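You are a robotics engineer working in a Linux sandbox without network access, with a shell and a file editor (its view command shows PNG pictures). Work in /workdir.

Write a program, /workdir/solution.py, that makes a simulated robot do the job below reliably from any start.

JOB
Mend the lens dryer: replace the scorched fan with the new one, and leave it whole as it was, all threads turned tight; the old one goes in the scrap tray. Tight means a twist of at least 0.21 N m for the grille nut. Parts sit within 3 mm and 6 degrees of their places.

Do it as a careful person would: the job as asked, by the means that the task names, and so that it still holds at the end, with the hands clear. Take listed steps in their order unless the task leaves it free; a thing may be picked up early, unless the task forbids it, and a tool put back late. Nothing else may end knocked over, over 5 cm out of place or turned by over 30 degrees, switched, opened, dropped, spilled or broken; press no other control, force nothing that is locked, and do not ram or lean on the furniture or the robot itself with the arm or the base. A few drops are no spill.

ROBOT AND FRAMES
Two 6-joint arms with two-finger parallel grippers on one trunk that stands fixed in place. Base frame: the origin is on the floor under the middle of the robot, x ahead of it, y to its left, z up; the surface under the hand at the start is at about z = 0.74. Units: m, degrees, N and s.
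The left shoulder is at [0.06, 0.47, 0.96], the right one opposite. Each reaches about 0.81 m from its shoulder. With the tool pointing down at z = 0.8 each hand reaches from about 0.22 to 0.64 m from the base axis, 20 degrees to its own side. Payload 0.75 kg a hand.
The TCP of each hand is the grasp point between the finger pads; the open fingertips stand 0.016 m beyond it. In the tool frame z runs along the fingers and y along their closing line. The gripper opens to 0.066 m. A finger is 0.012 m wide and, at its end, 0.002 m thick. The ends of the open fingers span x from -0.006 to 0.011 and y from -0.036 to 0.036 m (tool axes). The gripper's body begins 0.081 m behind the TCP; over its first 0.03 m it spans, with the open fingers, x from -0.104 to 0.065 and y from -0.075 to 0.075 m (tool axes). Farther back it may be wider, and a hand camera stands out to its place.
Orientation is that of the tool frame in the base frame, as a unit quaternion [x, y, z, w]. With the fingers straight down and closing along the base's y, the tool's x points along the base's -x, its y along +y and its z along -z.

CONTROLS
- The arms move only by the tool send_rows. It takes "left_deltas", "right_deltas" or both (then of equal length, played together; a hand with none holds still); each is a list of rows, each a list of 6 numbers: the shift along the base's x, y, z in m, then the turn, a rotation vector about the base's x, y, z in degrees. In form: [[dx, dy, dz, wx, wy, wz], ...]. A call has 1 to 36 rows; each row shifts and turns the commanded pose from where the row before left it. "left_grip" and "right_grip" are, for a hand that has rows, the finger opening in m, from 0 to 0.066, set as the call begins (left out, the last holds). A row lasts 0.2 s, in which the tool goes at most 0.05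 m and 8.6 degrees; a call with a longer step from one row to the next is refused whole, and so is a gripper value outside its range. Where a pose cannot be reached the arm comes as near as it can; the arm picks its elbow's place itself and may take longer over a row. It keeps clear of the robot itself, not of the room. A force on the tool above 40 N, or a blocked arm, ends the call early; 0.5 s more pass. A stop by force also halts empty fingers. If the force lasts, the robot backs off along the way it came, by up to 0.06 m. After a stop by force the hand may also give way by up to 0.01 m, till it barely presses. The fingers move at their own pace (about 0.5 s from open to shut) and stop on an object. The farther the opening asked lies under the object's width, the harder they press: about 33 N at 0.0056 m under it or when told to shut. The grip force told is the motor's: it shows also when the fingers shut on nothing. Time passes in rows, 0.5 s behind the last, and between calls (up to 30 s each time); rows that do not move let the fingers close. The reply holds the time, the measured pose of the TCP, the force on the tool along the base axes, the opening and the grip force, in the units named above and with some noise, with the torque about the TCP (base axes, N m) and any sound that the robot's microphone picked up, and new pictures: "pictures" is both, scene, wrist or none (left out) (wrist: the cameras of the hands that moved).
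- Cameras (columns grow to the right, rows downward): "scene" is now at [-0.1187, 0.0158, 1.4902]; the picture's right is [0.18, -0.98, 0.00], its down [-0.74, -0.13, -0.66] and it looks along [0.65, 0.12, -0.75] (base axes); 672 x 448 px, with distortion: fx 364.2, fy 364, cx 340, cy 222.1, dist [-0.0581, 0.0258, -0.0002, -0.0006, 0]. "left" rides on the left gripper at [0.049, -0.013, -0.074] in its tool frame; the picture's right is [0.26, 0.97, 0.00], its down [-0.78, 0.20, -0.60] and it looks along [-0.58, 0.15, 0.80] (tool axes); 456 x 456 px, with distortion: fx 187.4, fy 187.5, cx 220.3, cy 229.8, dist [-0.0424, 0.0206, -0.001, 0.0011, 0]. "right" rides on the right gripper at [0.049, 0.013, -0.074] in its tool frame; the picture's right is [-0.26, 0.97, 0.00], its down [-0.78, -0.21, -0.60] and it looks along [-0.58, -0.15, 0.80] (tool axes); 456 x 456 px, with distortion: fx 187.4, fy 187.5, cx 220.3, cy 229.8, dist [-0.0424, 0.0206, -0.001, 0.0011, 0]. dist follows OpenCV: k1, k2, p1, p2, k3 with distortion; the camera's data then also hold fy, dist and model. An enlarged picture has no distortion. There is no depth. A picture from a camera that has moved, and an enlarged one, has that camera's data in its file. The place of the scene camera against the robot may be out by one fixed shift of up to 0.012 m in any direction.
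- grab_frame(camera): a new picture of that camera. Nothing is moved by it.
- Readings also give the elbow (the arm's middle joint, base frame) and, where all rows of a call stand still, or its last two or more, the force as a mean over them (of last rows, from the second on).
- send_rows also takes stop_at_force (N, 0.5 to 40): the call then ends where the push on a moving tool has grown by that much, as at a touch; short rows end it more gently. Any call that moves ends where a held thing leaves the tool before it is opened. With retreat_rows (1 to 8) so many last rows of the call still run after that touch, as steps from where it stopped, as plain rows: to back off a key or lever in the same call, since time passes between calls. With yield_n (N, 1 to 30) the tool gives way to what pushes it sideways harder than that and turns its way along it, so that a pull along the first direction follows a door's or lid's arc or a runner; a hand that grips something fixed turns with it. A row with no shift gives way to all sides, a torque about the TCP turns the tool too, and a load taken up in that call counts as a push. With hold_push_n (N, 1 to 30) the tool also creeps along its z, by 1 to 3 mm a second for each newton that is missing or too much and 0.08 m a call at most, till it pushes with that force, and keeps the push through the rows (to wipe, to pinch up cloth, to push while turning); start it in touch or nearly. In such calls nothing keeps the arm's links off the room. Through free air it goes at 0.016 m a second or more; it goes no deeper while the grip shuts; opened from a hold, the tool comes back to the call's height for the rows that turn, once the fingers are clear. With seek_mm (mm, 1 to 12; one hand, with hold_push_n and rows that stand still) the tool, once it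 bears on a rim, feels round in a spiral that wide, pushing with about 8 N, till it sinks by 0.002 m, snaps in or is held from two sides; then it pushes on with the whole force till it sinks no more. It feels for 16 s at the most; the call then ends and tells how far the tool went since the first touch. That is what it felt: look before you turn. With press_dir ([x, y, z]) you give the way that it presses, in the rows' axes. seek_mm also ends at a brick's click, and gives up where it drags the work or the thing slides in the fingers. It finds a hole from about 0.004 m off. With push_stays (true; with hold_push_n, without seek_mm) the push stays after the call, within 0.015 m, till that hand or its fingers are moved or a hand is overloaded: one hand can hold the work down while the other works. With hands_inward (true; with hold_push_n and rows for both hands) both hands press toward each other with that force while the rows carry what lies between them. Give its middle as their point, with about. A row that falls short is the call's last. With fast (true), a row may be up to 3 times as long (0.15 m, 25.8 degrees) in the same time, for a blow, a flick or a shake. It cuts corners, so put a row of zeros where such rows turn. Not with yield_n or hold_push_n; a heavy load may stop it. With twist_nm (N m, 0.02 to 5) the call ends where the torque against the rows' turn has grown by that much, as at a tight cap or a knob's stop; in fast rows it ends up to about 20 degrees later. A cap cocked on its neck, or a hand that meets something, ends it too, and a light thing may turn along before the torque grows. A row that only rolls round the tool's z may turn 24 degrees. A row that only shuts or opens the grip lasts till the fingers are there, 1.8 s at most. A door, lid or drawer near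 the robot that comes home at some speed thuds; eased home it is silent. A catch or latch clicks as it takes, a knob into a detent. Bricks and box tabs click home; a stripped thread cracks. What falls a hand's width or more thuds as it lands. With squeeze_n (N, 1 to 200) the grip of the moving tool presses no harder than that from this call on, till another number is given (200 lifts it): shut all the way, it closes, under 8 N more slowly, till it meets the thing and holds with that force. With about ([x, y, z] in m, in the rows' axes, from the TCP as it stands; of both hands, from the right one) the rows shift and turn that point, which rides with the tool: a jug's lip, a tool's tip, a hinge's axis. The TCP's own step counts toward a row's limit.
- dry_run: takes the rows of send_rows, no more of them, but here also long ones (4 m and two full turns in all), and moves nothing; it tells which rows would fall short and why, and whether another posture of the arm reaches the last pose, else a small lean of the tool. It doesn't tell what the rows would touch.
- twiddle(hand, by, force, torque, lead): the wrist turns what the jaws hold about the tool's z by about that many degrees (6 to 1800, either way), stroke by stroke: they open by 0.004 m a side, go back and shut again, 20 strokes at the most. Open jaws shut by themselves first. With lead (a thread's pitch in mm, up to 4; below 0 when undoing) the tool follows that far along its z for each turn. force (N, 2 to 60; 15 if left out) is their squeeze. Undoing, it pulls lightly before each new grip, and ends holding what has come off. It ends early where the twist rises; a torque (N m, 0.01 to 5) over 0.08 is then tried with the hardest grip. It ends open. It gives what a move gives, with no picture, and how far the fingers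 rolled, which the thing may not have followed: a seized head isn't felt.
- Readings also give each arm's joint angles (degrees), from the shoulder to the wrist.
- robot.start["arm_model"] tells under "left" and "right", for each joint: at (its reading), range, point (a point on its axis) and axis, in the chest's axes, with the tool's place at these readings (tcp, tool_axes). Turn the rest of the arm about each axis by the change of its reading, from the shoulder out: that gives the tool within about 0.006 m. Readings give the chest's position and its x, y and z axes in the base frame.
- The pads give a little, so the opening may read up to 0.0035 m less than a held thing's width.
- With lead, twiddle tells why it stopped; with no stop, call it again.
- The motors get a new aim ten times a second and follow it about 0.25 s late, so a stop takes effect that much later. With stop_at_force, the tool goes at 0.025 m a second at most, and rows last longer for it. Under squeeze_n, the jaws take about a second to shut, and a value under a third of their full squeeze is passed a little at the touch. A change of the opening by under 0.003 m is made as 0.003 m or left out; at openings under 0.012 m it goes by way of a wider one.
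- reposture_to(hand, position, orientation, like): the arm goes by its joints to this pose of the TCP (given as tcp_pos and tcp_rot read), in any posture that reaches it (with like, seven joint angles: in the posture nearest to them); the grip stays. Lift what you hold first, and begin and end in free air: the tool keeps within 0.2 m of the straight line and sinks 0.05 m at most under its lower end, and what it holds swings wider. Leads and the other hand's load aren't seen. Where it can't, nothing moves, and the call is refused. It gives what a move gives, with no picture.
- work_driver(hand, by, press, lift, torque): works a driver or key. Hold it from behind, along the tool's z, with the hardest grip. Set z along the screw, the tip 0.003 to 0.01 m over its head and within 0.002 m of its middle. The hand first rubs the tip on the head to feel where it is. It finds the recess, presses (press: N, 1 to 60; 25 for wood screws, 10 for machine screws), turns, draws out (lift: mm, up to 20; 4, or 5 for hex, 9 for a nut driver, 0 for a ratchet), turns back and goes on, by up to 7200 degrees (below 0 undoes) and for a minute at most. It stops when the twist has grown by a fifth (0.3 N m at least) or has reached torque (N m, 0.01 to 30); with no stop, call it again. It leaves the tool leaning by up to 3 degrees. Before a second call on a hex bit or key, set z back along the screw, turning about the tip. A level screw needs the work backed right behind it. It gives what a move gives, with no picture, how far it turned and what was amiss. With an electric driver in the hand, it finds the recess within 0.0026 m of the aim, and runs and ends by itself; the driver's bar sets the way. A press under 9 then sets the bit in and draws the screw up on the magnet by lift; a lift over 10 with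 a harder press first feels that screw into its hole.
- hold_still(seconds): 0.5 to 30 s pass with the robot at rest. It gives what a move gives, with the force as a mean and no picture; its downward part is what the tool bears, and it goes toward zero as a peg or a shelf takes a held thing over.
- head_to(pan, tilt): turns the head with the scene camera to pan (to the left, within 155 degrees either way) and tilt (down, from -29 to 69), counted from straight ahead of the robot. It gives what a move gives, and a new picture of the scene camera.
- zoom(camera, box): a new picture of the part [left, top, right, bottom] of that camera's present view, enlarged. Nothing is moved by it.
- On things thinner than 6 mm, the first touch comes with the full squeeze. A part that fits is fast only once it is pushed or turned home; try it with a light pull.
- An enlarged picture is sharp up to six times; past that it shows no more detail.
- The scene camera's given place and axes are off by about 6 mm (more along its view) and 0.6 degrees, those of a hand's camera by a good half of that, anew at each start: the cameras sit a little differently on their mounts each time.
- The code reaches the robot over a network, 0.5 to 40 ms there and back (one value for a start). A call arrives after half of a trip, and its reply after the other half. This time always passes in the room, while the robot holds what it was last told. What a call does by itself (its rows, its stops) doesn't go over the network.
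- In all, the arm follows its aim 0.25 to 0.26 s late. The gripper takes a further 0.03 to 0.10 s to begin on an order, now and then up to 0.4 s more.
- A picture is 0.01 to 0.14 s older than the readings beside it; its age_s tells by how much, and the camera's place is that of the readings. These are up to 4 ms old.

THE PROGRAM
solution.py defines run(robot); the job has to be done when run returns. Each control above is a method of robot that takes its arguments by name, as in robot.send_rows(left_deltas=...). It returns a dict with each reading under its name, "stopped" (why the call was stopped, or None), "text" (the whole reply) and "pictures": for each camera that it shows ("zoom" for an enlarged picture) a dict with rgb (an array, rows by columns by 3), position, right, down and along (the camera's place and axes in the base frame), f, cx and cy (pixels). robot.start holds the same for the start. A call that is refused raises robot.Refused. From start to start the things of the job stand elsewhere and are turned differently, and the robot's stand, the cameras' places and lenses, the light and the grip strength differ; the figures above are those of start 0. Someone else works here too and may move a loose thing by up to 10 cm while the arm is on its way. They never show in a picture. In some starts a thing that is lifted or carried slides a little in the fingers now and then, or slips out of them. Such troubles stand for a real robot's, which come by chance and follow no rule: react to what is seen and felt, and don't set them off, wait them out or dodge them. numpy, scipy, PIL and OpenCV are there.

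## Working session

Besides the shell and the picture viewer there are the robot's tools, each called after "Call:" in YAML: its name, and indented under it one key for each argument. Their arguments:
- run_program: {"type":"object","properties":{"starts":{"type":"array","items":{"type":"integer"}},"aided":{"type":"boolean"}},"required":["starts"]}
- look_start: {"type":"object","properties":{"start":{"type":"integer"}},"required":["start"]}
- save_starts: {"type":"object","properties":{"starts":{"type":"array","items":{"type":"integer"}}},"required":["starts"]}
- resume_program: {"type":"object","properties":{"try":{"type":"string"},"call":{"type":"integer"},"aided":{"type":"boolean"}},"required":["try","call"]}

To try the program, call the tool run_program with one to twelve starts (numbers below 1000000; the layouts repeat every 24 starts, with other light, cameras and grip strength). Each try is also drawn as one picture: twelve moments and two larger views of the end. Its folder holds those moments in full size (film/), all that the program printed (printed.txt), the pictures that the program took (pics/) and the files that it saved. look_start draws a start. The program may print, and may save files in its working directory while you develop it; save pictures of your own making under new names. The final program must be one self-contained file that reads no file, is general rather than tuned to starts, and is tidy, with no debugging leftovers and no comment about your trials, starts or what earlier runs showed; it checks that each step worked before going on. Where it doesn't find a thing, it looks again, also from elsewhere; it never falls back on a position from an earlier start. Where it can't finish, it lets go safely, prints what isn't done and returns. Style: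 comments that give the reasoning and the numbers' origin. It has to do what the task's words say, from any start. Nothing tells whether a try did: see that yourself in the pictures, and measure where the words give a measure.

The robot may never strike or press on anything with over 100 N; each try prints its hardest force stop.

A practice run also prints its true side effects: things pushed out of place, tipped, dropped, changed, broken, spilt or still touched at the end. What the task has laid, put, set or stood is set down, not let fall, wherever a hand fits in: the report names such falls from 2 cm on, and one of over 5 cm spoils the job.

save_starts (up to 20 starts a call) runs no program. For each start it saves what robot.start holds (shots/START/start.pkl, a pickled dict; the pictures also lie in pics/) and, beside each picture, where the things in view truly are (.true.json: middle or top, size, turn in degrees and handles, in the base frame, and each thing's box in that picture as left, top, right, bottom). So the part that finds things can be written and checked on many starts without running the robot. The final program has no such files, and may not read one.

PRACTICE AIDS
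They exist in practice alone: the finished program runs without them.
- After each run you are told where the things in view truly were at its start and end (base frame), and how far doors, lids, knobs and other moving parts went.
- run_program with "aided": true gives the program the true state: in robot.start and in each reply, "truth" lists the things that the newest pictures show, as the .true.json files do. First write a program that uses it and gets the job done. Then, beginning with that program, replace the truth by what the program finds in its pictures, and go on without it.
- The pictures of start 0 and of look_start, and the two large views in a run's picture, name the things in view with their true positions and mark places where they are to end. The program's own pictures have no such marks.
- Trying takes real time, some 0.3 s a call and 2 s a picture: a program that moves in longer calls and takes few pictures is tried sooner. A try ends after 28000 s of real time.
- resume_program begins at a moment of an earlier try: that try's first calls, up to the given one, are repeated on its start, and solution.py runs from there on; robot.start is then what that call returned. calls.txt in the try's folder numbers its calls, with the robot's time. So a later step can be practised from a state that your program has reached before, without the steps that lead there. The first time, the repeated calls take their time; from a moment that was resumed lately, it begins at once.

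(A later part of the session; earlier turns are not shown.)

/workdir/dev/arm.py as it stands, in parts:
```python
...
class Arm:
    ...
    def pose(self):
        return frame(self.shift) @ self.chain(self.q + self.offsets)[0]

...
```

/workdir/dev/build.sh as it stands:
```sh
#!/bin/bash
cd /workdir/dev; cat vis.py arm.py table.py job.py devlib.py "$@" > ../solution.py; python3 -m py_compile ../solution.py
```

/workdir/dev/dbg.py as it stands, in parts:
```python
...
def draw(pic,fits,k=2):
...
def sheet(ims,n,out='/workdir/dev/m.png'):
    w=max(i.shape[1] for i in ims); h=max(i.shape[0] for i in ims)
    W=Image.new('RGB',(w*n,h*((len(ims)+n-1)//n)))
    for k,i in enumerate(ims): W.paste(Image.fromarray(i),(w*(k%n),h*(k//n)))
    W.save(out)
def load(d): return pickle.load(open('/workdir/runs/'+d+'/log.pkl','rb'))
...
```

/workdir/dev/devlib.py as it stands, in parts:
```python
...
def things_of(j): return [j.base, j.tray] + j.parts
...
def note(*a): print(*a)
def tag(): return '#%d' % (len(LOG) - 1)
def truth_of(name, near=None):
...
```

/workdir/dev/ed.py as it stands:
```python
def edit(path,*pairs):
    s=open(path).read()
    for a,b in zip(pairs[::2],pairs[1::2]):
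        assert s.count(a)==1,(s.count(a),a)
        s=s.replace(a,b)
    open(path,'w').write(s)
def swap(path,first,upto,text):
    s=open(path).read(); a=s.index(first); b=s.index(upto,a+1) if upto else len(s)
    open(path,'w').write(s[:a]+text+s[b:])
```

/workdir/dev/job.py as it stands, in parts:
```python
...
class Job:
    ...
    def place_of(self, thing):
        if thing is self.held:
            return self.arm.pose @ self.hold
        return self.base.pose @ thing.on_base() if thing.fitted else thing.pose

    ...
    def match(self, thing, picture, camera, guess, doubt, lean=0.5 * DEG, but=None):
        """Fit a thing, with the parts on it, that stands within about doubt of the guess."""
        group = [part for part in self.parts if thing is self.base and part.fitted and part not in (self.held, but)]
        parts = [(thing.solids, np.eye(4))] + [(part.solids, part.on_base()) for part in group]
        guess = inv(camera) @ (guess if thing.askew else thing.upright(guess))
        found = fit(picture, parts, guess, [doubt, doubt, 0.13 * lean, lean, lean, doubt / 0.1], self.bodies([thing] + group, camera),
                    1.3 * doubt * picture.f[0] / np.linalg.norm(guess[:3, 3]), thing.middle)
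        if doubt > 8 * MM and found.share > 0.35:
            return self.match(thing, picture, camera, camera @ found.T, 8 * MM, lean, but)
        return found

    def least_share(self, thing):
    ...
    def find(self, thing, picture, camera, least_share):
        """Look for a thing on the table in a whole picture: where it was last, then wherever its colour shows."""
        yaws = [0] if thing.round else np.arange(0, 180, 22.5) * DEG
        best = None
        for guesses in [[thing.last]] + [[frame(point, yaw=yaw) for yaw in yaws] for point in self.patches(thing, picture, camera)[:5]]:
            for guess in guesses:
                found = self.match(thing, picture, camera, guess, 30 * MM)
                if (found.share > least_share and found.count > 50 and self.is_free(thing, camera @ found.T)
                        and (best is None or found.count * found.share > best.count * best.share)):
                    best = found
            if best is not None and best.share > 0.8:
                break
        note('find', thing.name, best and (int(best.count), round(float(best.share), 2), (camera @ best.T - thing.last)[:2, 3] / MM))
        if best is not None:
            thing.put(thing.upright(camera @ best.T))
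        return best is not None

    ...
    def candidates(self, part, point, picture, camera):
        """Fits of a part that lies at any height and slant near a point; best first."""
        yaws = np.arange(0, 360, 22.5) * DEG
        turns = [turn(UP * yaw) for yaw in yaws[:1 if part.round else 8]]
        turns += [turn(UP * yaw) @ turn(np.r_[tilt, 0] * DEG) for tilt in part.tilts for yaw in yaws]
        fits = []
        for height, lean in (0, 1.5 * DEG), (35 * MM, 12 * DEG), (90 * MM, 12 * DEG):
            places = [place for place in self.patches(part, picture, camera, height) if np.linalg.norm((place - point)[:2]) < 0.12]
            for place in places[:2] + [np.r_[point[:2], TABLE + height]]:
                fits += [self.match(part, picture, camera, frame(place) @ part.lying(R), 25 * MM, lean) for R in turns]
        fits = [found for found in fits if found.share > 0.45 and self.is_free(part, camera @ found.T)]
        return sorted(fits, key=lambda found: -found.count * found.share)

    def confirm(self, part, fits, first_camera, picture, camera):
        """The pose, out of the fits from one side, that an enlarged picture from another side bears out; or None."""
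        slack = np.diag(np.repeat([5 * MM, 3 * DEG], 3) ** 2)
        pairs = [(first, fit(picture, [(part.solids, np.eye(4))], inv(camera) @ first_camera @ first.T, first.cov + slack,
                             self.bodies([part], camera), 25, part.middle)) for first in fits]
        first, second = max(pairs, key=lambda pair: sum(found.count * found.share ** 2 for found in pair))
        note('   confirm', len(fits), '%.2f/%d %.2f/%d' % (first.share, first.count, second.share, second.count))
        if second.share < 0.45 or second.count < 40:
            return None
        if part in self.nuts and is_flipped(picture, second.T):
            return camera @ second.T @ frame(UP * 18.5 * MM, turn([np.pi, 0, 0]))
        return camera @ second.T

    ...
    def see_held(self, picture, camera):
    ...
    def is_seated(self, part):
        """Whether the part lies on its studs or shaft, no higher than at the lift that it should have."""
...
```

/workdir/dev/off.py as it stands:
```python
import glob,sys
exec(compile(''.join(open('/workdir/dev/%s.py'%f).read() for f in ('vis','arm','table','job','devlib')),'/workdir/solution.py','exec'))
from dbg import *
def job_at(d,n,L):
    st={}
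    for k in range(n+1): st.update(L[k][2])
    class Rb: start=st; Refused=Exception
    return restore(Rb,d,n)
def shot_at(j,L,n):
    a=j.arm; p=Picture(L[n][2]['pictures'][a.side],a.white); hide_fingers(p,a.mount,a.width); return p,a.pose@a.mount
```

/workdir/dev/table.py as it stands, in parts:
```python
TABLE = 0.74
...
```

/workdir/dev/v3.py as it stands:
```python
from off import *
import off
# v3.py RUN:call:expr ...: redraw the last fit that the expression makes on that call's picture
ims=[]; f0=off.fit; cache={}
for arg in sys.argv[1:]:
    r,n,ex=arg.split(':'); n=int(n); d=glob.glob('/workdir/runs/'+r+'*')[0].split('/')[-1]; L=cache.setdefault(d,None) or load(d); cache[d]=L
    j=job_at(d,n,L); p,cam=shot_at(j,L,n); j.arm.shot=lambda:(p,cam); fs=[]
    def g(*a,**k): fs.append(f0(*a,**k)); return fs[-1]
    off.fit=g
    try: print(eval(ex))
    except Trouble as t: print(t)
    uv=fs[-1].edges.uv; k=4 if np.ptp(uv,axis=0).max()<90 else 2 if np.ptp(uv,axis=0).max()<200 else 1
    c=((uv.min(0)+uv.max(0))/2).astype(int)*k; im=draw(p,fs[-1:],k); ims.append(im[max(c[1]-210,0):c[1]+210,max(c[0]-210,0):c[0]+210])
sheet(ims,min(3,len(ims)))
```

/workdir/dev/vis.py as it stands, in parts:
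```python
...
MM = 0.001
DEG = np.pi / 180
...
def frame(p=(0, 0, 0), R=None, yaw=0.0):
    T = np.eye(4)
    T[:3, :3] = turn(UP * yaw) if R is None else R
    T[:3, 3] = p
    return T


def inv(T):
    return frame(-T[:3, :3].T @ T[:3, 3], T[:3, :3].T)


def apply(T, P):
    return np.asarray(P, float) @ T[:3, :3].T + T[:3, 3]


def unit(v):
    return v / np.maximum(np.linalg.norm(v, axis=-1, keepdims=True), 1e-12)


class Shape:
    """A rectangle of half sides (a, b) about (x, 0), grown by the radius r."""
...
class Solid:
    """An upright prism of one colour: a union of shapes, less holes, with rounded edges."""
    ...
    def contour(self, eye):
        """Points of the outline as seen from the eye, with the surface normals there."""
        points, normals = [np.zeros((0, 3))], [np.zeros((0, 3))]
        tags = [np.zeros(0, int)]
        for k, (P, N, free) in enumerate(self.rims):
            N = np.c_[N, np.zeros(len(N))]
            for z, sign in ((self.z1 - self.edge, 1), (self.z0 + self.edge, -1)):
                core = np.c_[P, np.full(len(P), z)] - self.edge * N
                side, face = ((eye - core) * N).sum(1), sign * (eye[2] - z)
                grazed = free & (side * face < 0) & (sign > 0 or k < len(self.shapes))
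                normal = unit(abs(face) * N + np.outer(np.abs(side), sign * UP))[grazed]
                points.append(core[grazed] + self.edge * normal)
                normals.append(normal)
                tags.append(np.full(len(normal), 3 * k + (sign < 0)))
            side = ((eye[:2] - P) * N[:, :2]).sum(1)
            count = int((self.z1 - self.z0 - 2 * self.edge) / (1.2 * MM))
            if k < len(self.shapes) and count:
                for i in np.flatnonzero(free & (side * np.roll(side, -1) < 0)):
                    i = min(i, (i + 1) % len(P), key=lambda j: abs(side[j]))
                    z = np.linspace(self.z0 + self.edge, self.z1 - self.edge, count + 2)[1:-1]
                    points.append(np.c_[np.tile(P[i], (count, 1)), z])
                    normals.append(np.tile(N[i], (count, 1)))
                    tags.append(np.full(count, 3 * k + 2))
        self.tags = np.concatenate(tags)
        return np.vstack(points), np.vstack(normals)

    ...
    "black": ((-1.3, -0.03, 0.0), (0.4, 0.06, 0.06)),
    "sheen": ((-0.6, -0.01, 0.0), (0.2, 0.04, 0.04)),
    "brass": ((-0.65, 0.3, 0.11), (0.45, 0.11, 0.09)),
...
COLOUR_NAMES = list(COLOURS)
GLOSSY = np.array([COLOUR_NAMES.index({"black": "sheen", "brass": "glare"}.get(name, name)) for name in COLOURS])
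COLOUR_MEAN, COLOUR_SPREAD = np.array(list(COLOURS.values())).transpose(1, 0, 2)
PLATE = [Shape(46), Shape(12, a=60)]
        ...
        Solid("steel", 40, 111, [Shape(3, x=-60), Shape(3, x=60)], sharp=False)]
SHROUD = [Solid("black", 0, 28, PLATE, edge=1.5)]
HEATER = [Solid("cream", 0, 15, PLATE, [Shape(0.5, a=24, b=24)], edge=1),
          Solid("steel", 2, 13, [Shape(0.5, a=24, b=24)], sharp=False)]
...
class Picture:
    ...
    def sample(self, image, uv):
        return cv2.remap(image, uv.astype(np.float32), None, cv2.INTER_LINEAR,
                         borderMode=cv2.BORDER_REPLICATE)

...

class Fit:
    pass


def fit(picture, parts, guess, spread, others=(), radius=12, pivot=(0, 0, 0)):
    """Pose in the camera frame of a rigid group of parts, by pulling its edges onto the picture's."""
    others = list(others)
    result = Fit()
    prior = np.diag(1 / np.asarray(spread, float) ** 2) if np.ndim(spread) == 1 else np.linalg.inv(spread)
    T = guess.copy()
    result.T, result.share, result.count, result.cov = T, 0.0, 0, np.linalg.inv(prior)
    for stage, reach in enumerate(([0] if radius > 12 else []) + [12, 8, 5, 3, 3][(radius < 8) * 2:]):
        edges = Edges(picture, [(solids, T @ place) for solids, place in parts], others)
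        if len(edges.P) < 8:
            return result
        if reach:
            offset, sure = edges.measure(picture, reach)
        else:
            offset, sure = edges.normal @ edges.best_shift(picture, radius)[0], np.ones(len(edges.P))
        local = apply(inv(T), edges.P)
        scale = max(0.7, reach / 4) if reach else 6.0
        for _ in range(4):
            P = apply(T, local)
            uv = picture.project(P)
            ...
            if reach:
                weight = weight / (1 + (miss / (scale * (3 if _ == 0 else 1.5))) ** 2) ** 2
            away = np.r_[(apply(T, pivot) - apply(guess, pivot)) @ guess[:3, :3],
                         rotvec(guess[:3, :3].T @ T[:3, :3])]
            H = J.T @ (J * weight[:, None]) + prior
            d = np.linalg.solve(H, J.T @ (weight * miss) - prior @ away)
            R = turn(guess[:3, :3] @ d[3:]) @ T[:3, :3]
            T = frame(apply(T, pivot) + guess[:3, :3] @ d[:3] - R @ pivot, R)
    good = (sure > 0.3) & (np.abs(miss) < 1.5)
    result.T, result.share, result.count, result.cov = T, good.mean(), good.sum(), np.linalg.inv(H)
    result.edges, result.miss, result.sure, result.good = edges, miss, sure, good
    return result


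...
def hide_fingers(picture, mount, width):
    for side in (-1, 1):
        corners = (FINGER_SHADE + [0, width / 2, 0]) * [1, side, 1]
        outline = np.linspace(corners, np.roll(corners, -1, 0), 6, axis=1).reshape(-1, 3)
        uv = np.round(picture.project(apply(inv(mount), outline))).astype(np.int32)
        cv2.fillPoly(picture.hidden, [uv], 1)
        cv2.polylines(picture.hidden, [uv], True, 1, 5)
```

```bash
cd /workdir/dev; grep -B1 -h TROUBLE ../runs/038*/out.txt | grep see | cut -c1-70 | head -30; python3 v3.py '038_start101:323:j.see(j.plates[0],.025)' '038_start102:308:j.see(j.plates[0],.025)' '038_start109:318:j.see(j.plates[0],.025)' '038_start97:330:j.see(j.plates[0],.025)' '038_start100:418:j.see(j.nuts[1],.025)' '038_start104:516:j.see(j.nuts[1],.025)' '038_start105:237:j.see(j.plates[1])' '038_start107:441:j.see(j.plates[1])' '038_start108:523:j.see(j.nuts[0],.025)' >/dev/null
```

```text
   #346 see heater plate 0.83/141 [ 426.6 -198.5    0.2] y64.2 tilt [-
   #418 see second grille nut 0.09/13 [293.3 195.2   0.4] y1.3 tilt [-
   #323 see fan shroud 0.38/77 [350.5 385.6   1.6] y-76.9 tilt [-0.1  
   #336 see fan shroud 0.23/39 [356.8 374.7  16.6] y-66.1 tilt [-14.0 
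   #377 see fan shroud 0.41/51 [475.4 244.5  -0.2] y-179.3 tilt [-0.0 
   #390 see fan shroud 0.43/57 [463.9 237.1   4.1] y-177.3 tilt [-10.6
   #403 see fan shroud 0.50/65 [464.2 237.6   3.7] y-177.5 tilt [-10.7
   #308 see fan shroud 0.32/41 [325.7 369.3   0.5] y-65.8 tilt [-0.1  
   #323 see fan shroud 0.41/50 [341.0 464.0   0.9] y-69.9 tilt [-0.4  
   #336 see fan shroud 0.46/64 [337.0 455.3   6.8] y-64.3 tilt [ 9.4 -
   #353 see fan shroud 0.63/107 [338.2 455.4   9.5] y-60.5 tilt [  2.4
   #369 see fan shroud 0.61/76 [335.7 453.3   8.4] y-64.6 tilt [12.1 -
   #388 see fan shroud 0.65/81 [331.8 449.4   8.6] y-61.2 tilt [14.1  
   #405 see fan shroud 0.24/30 [339.3 438.1  19.6] y-60.3 tilt [-22.3 
   #516 see second grille nut 0.00/0 [361.0 179.6  -0.0] y77.1 tilt [ 
   #237 see heater plate 0.45/74 [453.7 162.6   1.3] y-64.1 tilt [-0.5
   #268 see heater plate 0.44/70 [456.0 160.9   0.8] y-65.0 tilt [-0.1
   #296 see heater plate 0.43/70 [453.9 160.4   0.7] y-66.0 tilt [-0.3
   #325 see heater plate 0.43/69 [453.4 162.3   1.1] y-66.6 tilt [-0.5
   #354 see heater plate 0.44/70 [454.9 159.2   1.0] y-68.4 tilt [-0.3
   #386 see heater plate 0.43/68 [457.7 159.6   1.1] y-68.4 tilt [-0.4
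   #441 see heater plate 0.09/13 [ 316.9 -358.2   -0.3] y58.9 tilt [0.
   #523 see first grille nut 0.00/0 [462.5 -87.2   0.0] y32.7 tilt [0.
   #318 see fan shroud 0.44/95 [336.5 491.7   1.5] y-77.5 tilt [-0.3  
   #330 see fan shroud 0.45/94 [336.6 490.7   1.8] y-77.3 tilt [0.0 0.
   #330 see fan shroud 0.40/83 [340.2 374.7   1.5] y-81.0 tilt [-0.0  
   #345 see fan shroud 0.42/65 [341.2 368.6   0.4] y-80.8 tilt [0.4 0.
   #360 see fan shroud 0.39/59 [340.7 369.7   0.7] y-80.7 tilt [0.3 0.
```

View /workdir/dev/m.png

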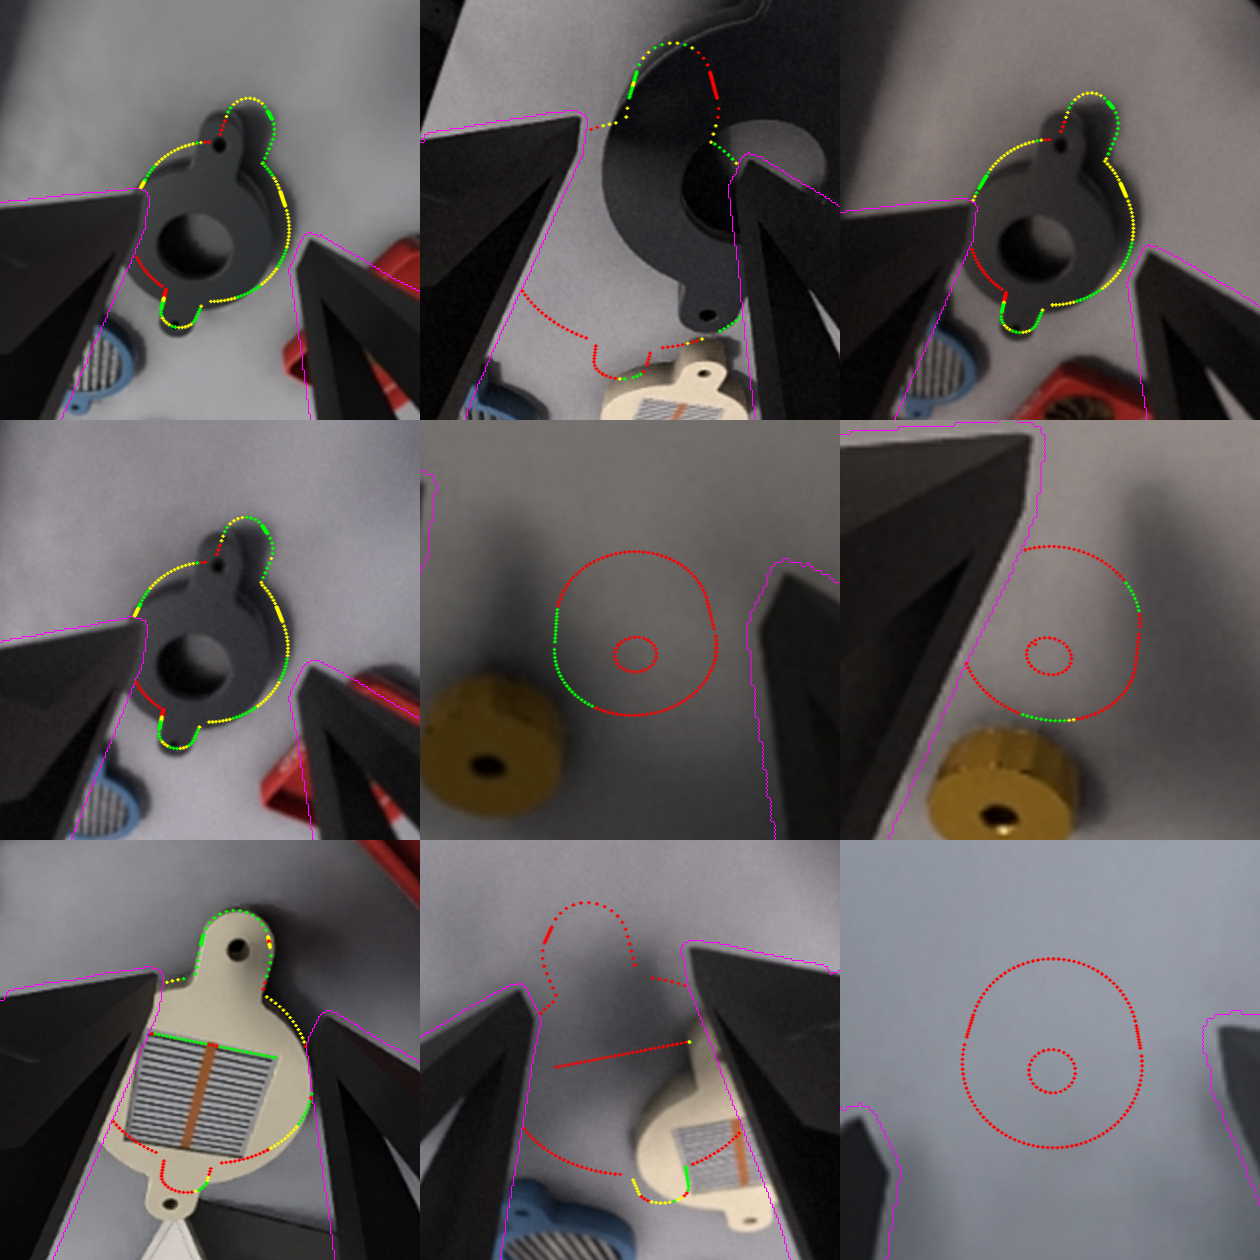

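```bash
cd /workdir/dev; cat > e23.py <<'E'
from off import *
ims=[]
for r,n in (('038_start101',323),('038_start109',318),('038_start97',330),('038_start102',323),('038_start97',345),('038_start101',377)):
    L=load(r); p=list(L[n][2]['pictures'].values())[0]['rgb']
    g=np.log(cv2.GaussianBlur(p.astype(np.float32),(0,0),0.7).sum(-1)+30)
    g=np.clip((g-np.log(50))/(np.log(500)-np.log(50)),0,1)
    im=cv2.resize((g*255).astype(np.uint8)[70:280,115:325],None,fx=2,fy=2,interpolation=cv2.INTER_CUBIC); ims.append(np.dstack([im]*3))
sheet(ims,3)
E
python3 e23.py
```

```text
(no output)
```

View /workdir/dev/m.png

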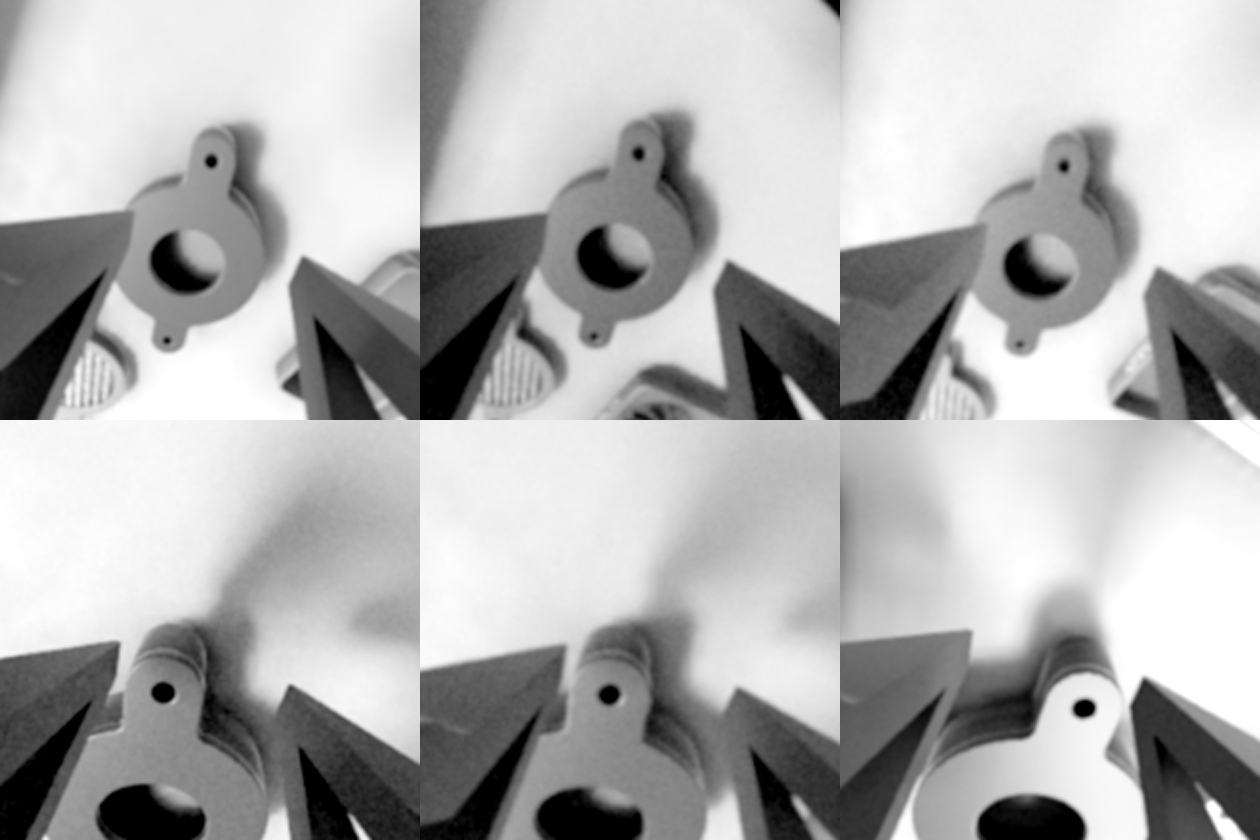

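```bash
cd /workdir/dev; nproc; free -g | head -2; du -sh ../runs; df -h /workdir | tail -1; cat > e24.py <<'E'
from off import *
import re
# sharpness of matched edges by camera; geometry of the shroud's holes
for d in sorted(glob.glob('/workdir/runs/038*')):
    d=d.split('/')[-1]; L=load(d); out=[]
    ls=[l for l in open('/workdir/runs/%s/out.txt'%d) if re.search(r'see (top grille|new fan|scrap tray) (0\.9|1\.0)',l)]
    for l in ls[:5]:
        n=int(re.search(r'#(\d+)',l)[1]); j=job_at(d,n,L); p,cam=shot_at(j,L,n); th=[t for t in things_of(j) if t.name in l][0]
        f=j.match(th,p,cam,th.pose,.025,DEG); e=f.edges
        line=(e.uv+f.miss[:,None]*e.normal)[:,None]+np.array([-3,-1,1,3])[:,None]*e.normal[:,None]
        c=p.sample(p.smooth,line)[f.good]; jump=c[:,3]-c[:,0]; r=((c[:,2]-c[:,1])*unit(jump)).sum(1)/np.linalg.norm(jump,axis=1)
        out.append('%s %.2f/%.2f'%(j.arm.side[0],np.percentile(r,15),np.median(r)))
    print(d,*out)
E
python3 e24.py
```

```text
2
               total        used        free      shared  buff/cache   available
Mem:               3           0           2           0           1           3
3.9G	../runs
/dev/vda        252G  5.4G   76G   7% /
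038_start100 r 0.50/0.58 l 0.34/0.47 r 0.46/0.48 r 0.48/0.58 r 0.48/0.58
038_start101 l 0.49/0.60 l 0.33/0.47 r 0.49/0.51
038_start102 l 0.47/0.67 l 0.49/0.59 r 0.48/0.50
038_start104 r 0.50/0.58 l 0.43/0.50 r 0.46/0.48 r 0.48/0.57 r 0.49/0.57
038_start105
038_start106 l 0.45/0.57 l 0.35/0.42 r 0.49/0.51 l 0.46/0.59 l 0.49/0.59
038_start107 r 0.47/0.55 l 0.38/0.50 r 0.46/0.48 r 0.46/0.54 r 0.49/0.56
038_start108 r 0.51/0.61 l 0.34/0.47 r 0.49/0.50 r 0.51/0.59 r 0.50/0.63
038_start109 l 0.32/0.44 r 0.48/0.51 l 0.46/0.55
038_start110
038_start97 l 0.34/0.44 r 0.45/0.47 l 0.45/0.54
038_start98 r 0.46/0.56 l 0.37/0.50 r 0.45/0.47 r 0.46/0.47 r 0.46/0.52
```

```bash
cd /workdir/dev; mkdir -p cache; cat > mk.py <<'E'
from off import *
import re
# mk.py RUN... : cache the logged looks
for a in sys.argv[1:]:
  for d in sorted(glob.glob('/workdir/runs/'+a+'*')):
    d=d.split('/')[-1]; L=load(d); S=pickle.load(open('/workdir/runs/%s/snap.pkl'%d,'rb')); out=[]; n=0
    for line in open('/workdir/runs/%s/out.txt'%d):
        m=re.match(r'\s+#(\d+) (see|held) ([a-z ]+) (\d\.\d\d)/',line); k=re.match(r'\s+lift .*\((.*)\).*\] (.*)',line)
        if m: n=int(m[1]); out.append((n,m[2],m[3],float(m[4])))
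        elif k: out.append((n,'seat',k[2],float(k[1])))
    pickle.dump(dict(looks=out,start=S['start'],maps=S['maps'],snap={o[0]:S[o[0]] for o in out},pics={o[0]:list(L[o[0]][2]['pictures'].values())[0] for o in out}),open('cache/%s.pkl'%d,'wb'))
E
python3 mk.py 037 038; cat > bm.py <<'E'
from off import *
import off
off.note=off.note_see=off.note_held=lambda *a:None
FS=[]; f0=off.fit
def g(*a,**k): FS.append(f0(*a,**k)); return FS[-1]
off.fit=g
def looks(want,pat=''):
    for f in sorted(glob.glob('/workdir/dev/cache/%s*.pkl'%pat)):
        C=pickle.load(open(f,'rb')); d=f.split('start')[-1][:-4]
        class R0: start=C['start']; Refused=Exception
        j=None
        for n,kind,name,share in C['looks']:
            if not want(d,n,kind,name): continue
            if j is None: j=Job(R0); T=things_of(j); j.room,j.leeway=C['maps']
            s=pickle.loads(C['snap'][n])
            for arm,x in zip(j.arms,s['arms']): arm.__dict__.update(x)
            for t,x in zip(T,s['things']): t.__dict__.update(dict(lost=False,askew=False)); t.__dict__.update(x)
            j.__dict__.update(s['rest']); j.arm=a=j.arms[s['arm']]; j.held=None if s['held'] is None else T[s['held']]
            p=Picture(C['pics'][n],a.white); hide_fingers(p,a.mount,a.width); cam=a.pose@a.mount; a.shot=lambda:(p,cam)
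            FS.clear(); yield '%s:%d'%(d,n),kind,j,[t for t in T if t.name==name][0],p,cam,share
def crop(p,f,txt='',S=300):
    uv=f.edges.uv if hasattr(f,'edges') else np.array([[0,0],[455,455]]); k=min(4,S/(np.ptp(uv,axis=0).max()+30)); im=draw(p,[f],k); c=((uv.min(0)+uv.max(0))/2*k).astype(int)
    im=np.ascontiguousarray(im[max(c[1]-S//2,0):c[1]+S//2,max(c[0]-S//2,0):c[0]+S//2]); cv2.putText(im,txt,(3,14),0,0.5,(0,255,255)); return im
E
cat > e25.py <<'E'
from bm import *
import time
ims=[]; R={}
for tag_,kind,j,th,p,cam,share in looks(lambda d,n,k,name:'shroud' in name):
    if kind=='see':
        th.askew=False; f=j.match(th,p,cam,th.pose,25*MM,DEG); T=cam@f.T; dev=[]
        for dx,dy,w in (.01,.005,6),(-.005,.01,-6),(-.007,-.008,3):
            g=j.match(th,p,cam,frame([dx,dy,0])@T@frame(yaw=w*DEG),25*MM,DEG); dev.append(np.abs(apply(cam@g.T-T,th.holes)).max()/MM)
        dev=max(dev)
    elif kind=='held':
        h=j.hold
        try: j.see_held(p,cam)
        except Trouble: pass
        f=FS[0]; dev=np.abs(apply(j.hold-h,th.holes)).max()/MM
    else: j.is_seated(th); f=FS[-1]; dev=np.abs(apply(cam@f.T-j.place_of(th),th.holes)).max()/MM
    R.setdefault(kind,[]).append((f.share,share,dev,tag_,crop(p,f,'%s %.2f %.1f'%(tag_,f.share,dev))))
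for k,v in R.items():
    v.sort(key=lambda r:r[0]); print(k,len(v),'median %.2f (was %.2f)'%(np.median([r[0] for r in v]),np.median([r[1] for r in v])),' '.join('%s=%.2f'%(r[3],r[0]) for r in v[:7]))
    w=sorted(v,key=lambda r:-r[2]); print('   dev median %.1f'%np.median([r[2] for r in v]),' '.join('%s=%.1f'%(r[3],r[2]) for r in w[:7]))
    ims+=[r[4] for r in v[:{'see':6,'held':3,'seat':1}[k]]+w[:{'see':1,'held':1,'seat':0}[k]]]
sheet(ims,4)
E
time python3 e25.py
```

```text
held 81 median 0.93 (was 0.93) 72:262=0.64 109:368=0.64 75:350=0.64 75:348=0.65 101:355=0.66 107:266=0.66 75:352=0.67
   dev median 0.6 107:348=8.5 101:366=7.2 72:364=6.9 109:368=3.3 64:350=2.9 109:357=2.8 106:320=2.7
see 62 median 0.79 (was 0.69) 101:336=0.16 102:308=0.28 101:323=0.38 97:330=0.40 97:345=0.40 97:360=0.42 109:318=0.44
   dev median 0.1 102:308=50.0 102:306=15.6 102:323=13.0 101:259=11.3 106:312=11.1 101:349=10.4 109:345=10.2
seat 12 median 0.97 (was 0.97) 106:343=0.88 109:394=0.90 98:366=0.91 97:404=0.93 64:377=0.94 75:376=0.96 100:342=0.98
   dev median 0.9 100:342=2.0 72:386=1.8 55:382=1.8 109:394=1.5 97:404=1.3 75:376=1.0 98:366=0.8
real	0m42.389s
user	0m42.130s
sys	0m0.549s
```

```bash
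cd /workdir/dev; cp vis.py vis_old.py; cat > e20.py <<'E'
from ed import *
edit('vis.py',
 '''    "sheen": (''', '''    "lid": ((-0.85, -0.02, 0.0), (0.35, 0.05, 0.05)),
    "pit": ((-1.9, -0.01, 0.0), (0.4, 0.06, 0.06)),
    "sheen": (''',
 '''{"black": "sheen", "brass": "glare"}''', '''{"black": "sheen", "brass": "glare", "pit": "table"}''',
 '''SHROUD = [Solid("black", 0, 28, PLATE, edge=1.5)]''',
 '''SHROUD = [Solid("black", 0, 27.2, PLATE, sharp=False), Solid("lid", 27.2, 27.6, [Shape(45.6), Shape(11.6, a=60)]),
          Solid("pit", 27.6, 27.8, [Shape(22), Shape(3.6, x=-60), Shape(3.6, x=60)])]''')
E
python3 e20.py; python3 e25.py; cat > e26.py <<'E'
from bm import *
R={}
for tag_,kind,j,th,p,cam,share in looks(lambda d,n,k,name:'shroud' in name and k=='see'):
    th.askew=False; f=j.match(th,p,cam,th.pose,25*MM,DEG)
    if f.share<0.6: continue
    e=f.edges; mm=f.miss*np.linalg.norm(e.P,axis=1)/p.f[0]/MM
    for t in set(e.tags): 
        k=(e.tags==t)&(f.sure>0.3)
        if k.sum()>3: R.setdefault(t,[]).append((np.median(mm[k]),f.good[e.tags==t].mean(),k.sum()))
    R.setdefault(-1,[]).append((((cam@f.T)[2,3]-TABLE)/MM,0,0))
for t,v in sorted(R.items()): v=np.array(v); print(t,len(v),'%.2f sd %.2f good %.2f n %.0f'%(np.median(v[:,0]),v[:,0].std(),v[:,1].mean(),v[:,2].mean()))
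E
python3 e26.py
```

```text
held 81 median 0.81 (was 0.93) 107:266=0.63 55:359=0.64 107:348=0.65 55:259=0.66 72:262=0.67 55:361=0.67 104:257=0.67
   dev median 1.0 101:355=9.5 72:262=8.5 107:348=8.4 101:366=6.8 72:364=6.7 109:355=4.5 97:382=4.4
see 62 median 0.86 (was 0.69) 101:336=0.12 102:308=0.13 102:405=0.64 97:360=0.68 102:323=0.70 97:375=0.70 97:345=0.70
   dev median 7.7 102:308=35.7 101:336=18.3 109:345=9.0 97:345=8.9 101:374=8.8 106:314=8.7 97:375=8.6
seat 12 median 0.46 (was 0.97) 100:342=0.40 55:382=0.41 108:361=0.42 72:386=0.45 98:366=0.45 64:377=0.46 104:366=0.46
   dev median 1.9 107:370=2.3 100:342=2.2 55:382=2.1 72:386=2.0 108:361=1.9 98:366=1.9 75:376=1.8
-1 60 -0.26 sd 1.48 good 0.00 n 0
100 60 0.12 sd 0.09 good 0.91 n 43
101 59 -0.10 sd 0.46 good 0.66 n 14
103 60 0.02 sd 0.19 good 0.81 n 28
104 60 0.19 sd 0.80 good 0.68 n 14
200 60 -0.37 sd 0.61 good 0.83 n 69
201 60 -0.09 sd 0.09 good 0.84 n 49
203 60 -0.10 sd 0.33 good 0.94 n 14
204 60 -0.12 sd 0.56 good 0.93 n 13
206 60 -0.10 sd 0.42 good 0.95 n 13
207 60 -0.39 sd 1.16 good 0.94 n 13
```

View /workdir/dev/m.png

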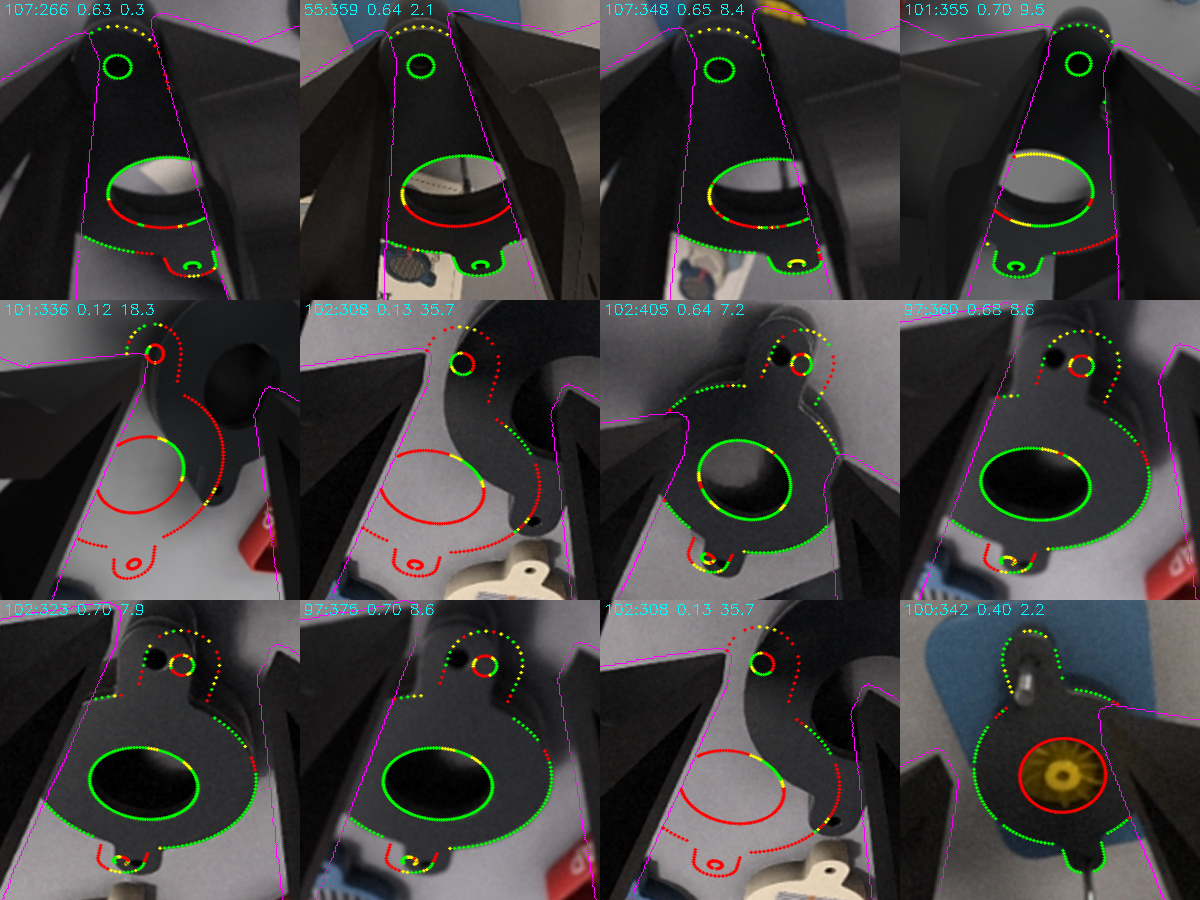

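```bash
cd /workdir/dev; cat > e20.py <<'E'
from ed import *
swap('vis.py','SHROUD = [','HEATER = [','''SHROUD = [Solid("black", 0, 27.2, PLATE, [Shape(21.8)], sharp=False), Solid("pit", 0, 0.2, [Shape(22)], sharp=False),
          Solid("lid", 27.2, 27.6, [Shape(45.6), Shape(11.6, a=60)], [Shape(21.8)]),
          Solid("pit", 27.6, 27.8, [Shape(3.5, x=-60), Shape(3.5, x=60)])]
''')
edit('vis.py', '''free & (side * face < 0) & (sign > 0 or k < len(self.shapes))''', '''free & (side * face < 0)''',
 '''class Fit:
    pass
''','''class Fit:
    """A pose in the camera frame with its covariance, and the count and share of the due edges that bear it out."""

    def __init__(self, T, information, good=(False,)):
        self.T, self.cov, self.count, self.share = T, np.linalg.inv(information), np.sum(good), np.mean(good)

    def score(self):
        return self.count * self.share
''',
 '''    result = Fit()
''','',
 '''    result.T, result.share, result.count, result.cov = T, 0.0, 0, np.linalg.inv(prior)
''','',
 '''            return result
        if reach:''','''            return Fit(guess, prior)
        if reach:''',
 '''    good = (sure > 0.3) & (np.abs(miss) < 1.5)
    result.T, result.share, result.count, result.cov = T, good.mean(), good.sum(), np.linalg.inv(H)
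    result.edges, result.miss, result.sure, result.good = edges, miss, sure, good
    return result
''','''    found = Fit(T, H, (sure > 0.3) & (np.abs(miss) < 1.5))
    note_fit(found, edges, miss, sure)
    return found
''')
edit('devlib.py','def tag()','''def note_fit(f, edges, miss, sure): f.edges, f.miss, f.sure, f.good = edges, miss, sure, (sure > 0.3) & (np.abs(miss) < 1.5)
def tag()''')
edit('job.py','''        if doubt > 8 * MM and found.share > 0.35:
            return self.match(thing, picture, camera, camera @ found.T, 8 * MM, lean, but)
        return found
''','''        if doubt <= 8 * MM or found.share < 0.3:
            return found
        guesses = [camera @ found.T @ frame(yaw=yaw * DEG) for yaw in ([0] if thing.round else [0, -7, 7])]
        return max((self.match(thing, picture, camera, guess, 8 * MM, lean, but) for guess in guesses), key=Fit.score)
''','''found.count * found.share > best.count * best.share''','''found.score() > best.score()''',
'''sorted(fits, key=lambda found: -found.count * found.share)''','''sorted(fits, key=Fit.score, reverse=True)''',
'''sum(found.count * found.share ** 2 for''','''sum(found.score() * found.share for''')
E
python3 e20.py; sed -i 's/PLATE, \[Shape(21.8)\], sharp=False)/PLATE, [Shape(21.8)], edge=1.5)/' vis.py; python3 e25.py; sed -i 's/PLATE, \[Shape(21.8)\], edge=1.5)/PLATE, [Shape(21.8)], sharp=False)/' vis.py;  python3 e25.py
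```

```text
held 81 median 0.76 (was 0.93) 72:262=0.38 101:355=0.60 107:350=0.67 104:340=0.67 64:272=0.67 107:352=0.68 104:342=0.68
   dev median 0.9 101:355=10.7 107:348=8.3 72:262=8.2 101:366=6.7 72:364=6.4 64:350=4.6 97:382=4.2
see 62 median 0.76 (was 0.69) 101:336=0.10 102:308=0.17 101:374=0.58 106:314=0.70 104:328=0.72 55:349=0.72 101:372=0.72
   dev median 0.0 102:308=45.2 101:336=15.1 106:251=0.1 101:323=0.1 97:345=0.1 100:253=0.1 102:353=0.1
seat 12 median 0.62 (was 0.97) 100:342=0.57 55:382=0.59 64:377=0.61 108:361=0.61 104:366=0.61 98:366=0.61 72:386=0.62
   dev median 1.3 109:394=1.9 97:404=1.7 75:376=1.7 72:386=1.6 98:366=1.5 106:343=1.4 64:377=1.2
held 81 median 0.86 (was 0.93) 64:272=0.70 101:355=0.72 104:257=0.72 72:262=0.74 107:350=0.75 107:348=0.76 107:352=0.76
   dev median 1.1 107:348=8.2 72:262=8.0 101:366=6.6 72:364=6.4 97:382=4.0 109:355=3.6 64:350=3.4
see 62 median 0.89 (was 0.69) 101:336=0.15 102:308=0.19 101:374=0.73 104:328=0.78 108:333=0.79 55:349=0.79 98:329=0.80
   dev median 0.0 102:308=42.8 101:336=13.9 75:266=0.0 104:267=0.0 98:271=0.0 101:323=0.0 100:253=0.0
seat 12 median 0.65 (was 0.97) 100:342=0.59 72:386=0.63 55:382=0.64 104:366=0.64 98:366=0.64 108:361=0.64 64:377=0.66
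   dev median 1.5 109:394=1.8 72:386=1.7 75:376=1.7 97:404=1.7 98:366=1.6 107:370=1.6 106:343=1.4
```

View /workdir/dev/m.png

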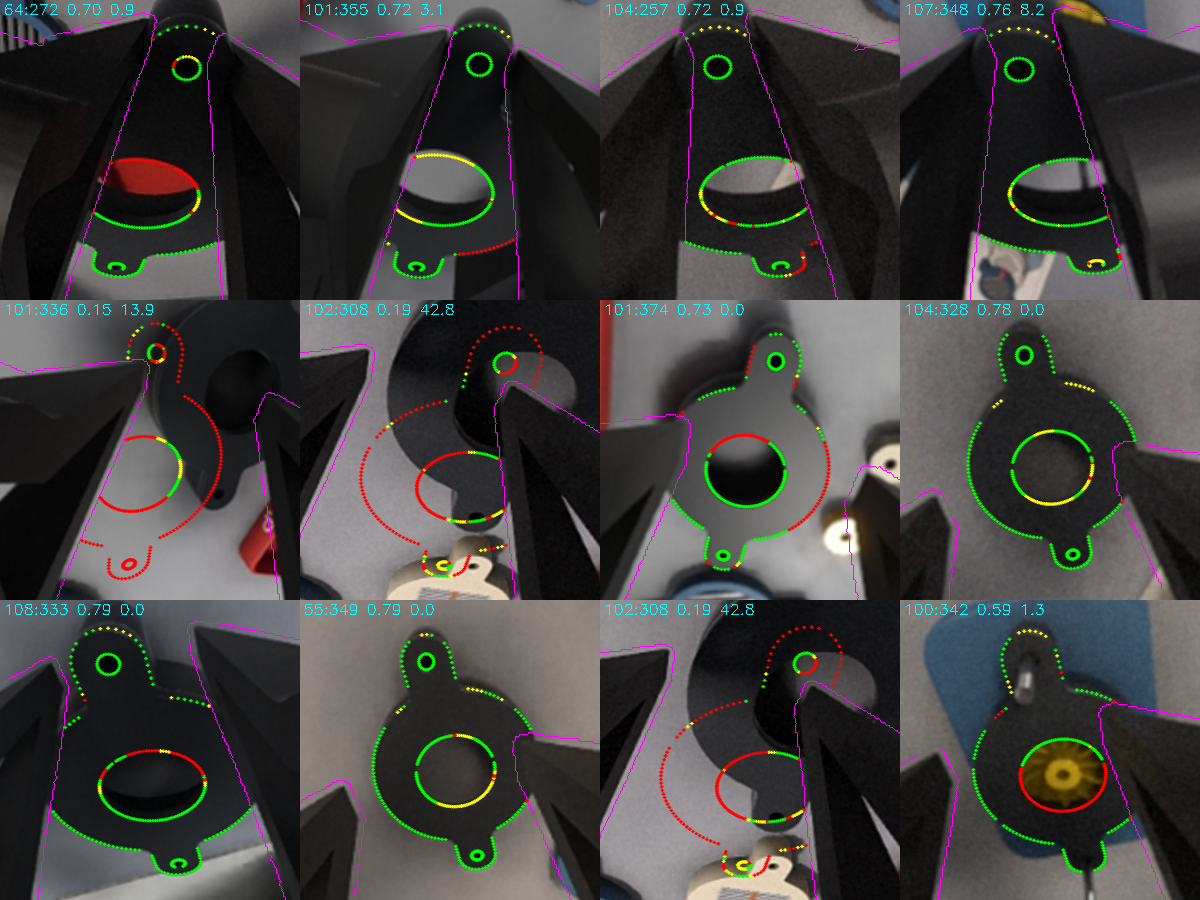

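```bash
cd /workdir/dev; cat > e20.py <<'E'
from ed import *
swap('vis.py','SHROUD = [','HEATER = [','''SHROUD = [Solid("black", 0, 22, PLATE, [Shape(38)], sharp=False), Solid("pit", 0, 0.2, [Shape(38)], sharp=False),
          Solid("black", 22, 27.2, PLATE, [Shape(21.8)], sharp=False), Solid("lid", 27.2, 27.6, PLATE, [Shape(21.8)]),
          Solid("pit", 27.6, 27.8, [Shape(3.5, x=-60), Shape(3.5, x=60)])]
''')
E
python3 e20.py; cat > e26.py <<'E'
from bm import *
R={}; ims=[]
for tag_,kind,j,th,p,cam,share in looks(lambda d,n,k,name:'shroud' in name):
    th.askew=False
    if kind=='see': f=j.match(th,p,cam,th.pose,25*MM,DEG); z=(cam@f.T)[2,3]-TABLE
    elif kind=='held': h=j.hold; j.see_held(p,cam); j.see_held(p,cam); f=FS[-1]; z=(inv(h)@j.hold)[2,3]; R.setdefault((kind,-2),[]).append(((inv(h)@j.hold)[0,2]*np.sign(h[0,0])/DEG,0,0)); R.setdefault((kind,-3),[]).append(((j.hold-h)[0,3]/MM,0,0))
    else: j.is_seated(th); f=FS[-1]; z=(cam@f.T-j.place_of(th))[2,3]
    if f.share<0.5: continue
    if tag_ in('104:257','107:350','100:342'): 
        c=f.edges.uv[np.argmin(f.edges.uv[:,1])].astype(int)*4; ims.append(draw(p,[f],4)[c[1]-100:c[1]+400,c[0]-200:c[0]+200])
    e=f.edges; mm=f.miss*np.linalg.norm(e.P,axis=1)/p.f[0]/MM
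    for t in set(e.tags): 
        k=(e.tags==t)&(f.sure>0.3)
        if k.sum()>3: R.setdefault((kind,t),[]).append((np.median(mm[k]),f.good[e.tags==t].mean(),k.sum()))
    R.setdefault((kind,-1),[]).append((z/MM,f.share,0))
for t,v in sorted(R.items()): v=np.array(v); print(*t,len(v),'%.2f sd %.2f good %.2f n %.0f'%(np.median(v[:,0]),v[:,0].std(),v[:,1].mean(),v[:,2].mean()))
sheet([(255*(i/255)**0.55).astype(np.uint8) for i in ims],3)
E
python3 e26.py
```

```text
held -3 81 0.83 sd 1.35 good 0.00 n 0
held -2 81 0.00 sd 0.90 good 0.00 n 0
held -1 81 0.35 sd 1.27 good 0.86 n 0
held 300 80 -0.02 sd 0.24 good 0.90 n 15
held 303 81 -0.31 sd 0.15 good 0.89 n 21
held 304 81 -0.31 sd 0.46 good 0.66 n 10
held 306 81 -0.16 sd 0.19 good 0.92 n 37
held 307 81 -0.28 sd 0.24 good 0.77 n 53
held 400 81 0.13 sd 0.19 good 0.98 n 14
held 401 81 0.06 sd 0.10 good 0.99 n 13
held 403 81 0.12 sd 0.56 good 0.80 n 7
held 404 81 -0.10 sd 0.94 good 0.94 n 13
seat -1 12 0.04 sd 0.43 good 0.89 n 0
seat 300 12 0.09 sd 0.08 good 0.96 n 42
seat 301 12 0.30 sd 0.28 good 0.88 n 18
seat 303 12 -0.20 sd 0.15 good 0.95 n 30
seat 304 12 0.03 sd 0.37 good 0.79 n 16
seat 306 12 0.05 sd 0.09 good 0.91 n 53
seat 307 12 0.23 sd 0.28 good 0.75 n 25
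see -1 60 -0.68 sd 1.47 good 0.88 n 0
see 300 60 -0.09 sd 0.08 good 0.93 n 43
see 301 60 -0.18 sd 0.73 good 0.63 n 14
see 303 60 -0.23 sd 0.14 good 0.87 n 30
see 304 59 -0.17 sd 0.59 good 0.73 n 14
see 306 60 -0.07 sd 0.11 good 0.84 n 49
see 307 60 -0.09 sd 0.46 good 0.91 n 57
see 400 60 -0.06 sd 0.20 good 1.00 n 15
see 401 60 -0.02 sd 0.30 good 0.99 n 13
see 403 60 0.08 sd 0.35 good 0.97 n 14
see 404 60 -0.40 sd 0.24 good 1.00 n 14
```

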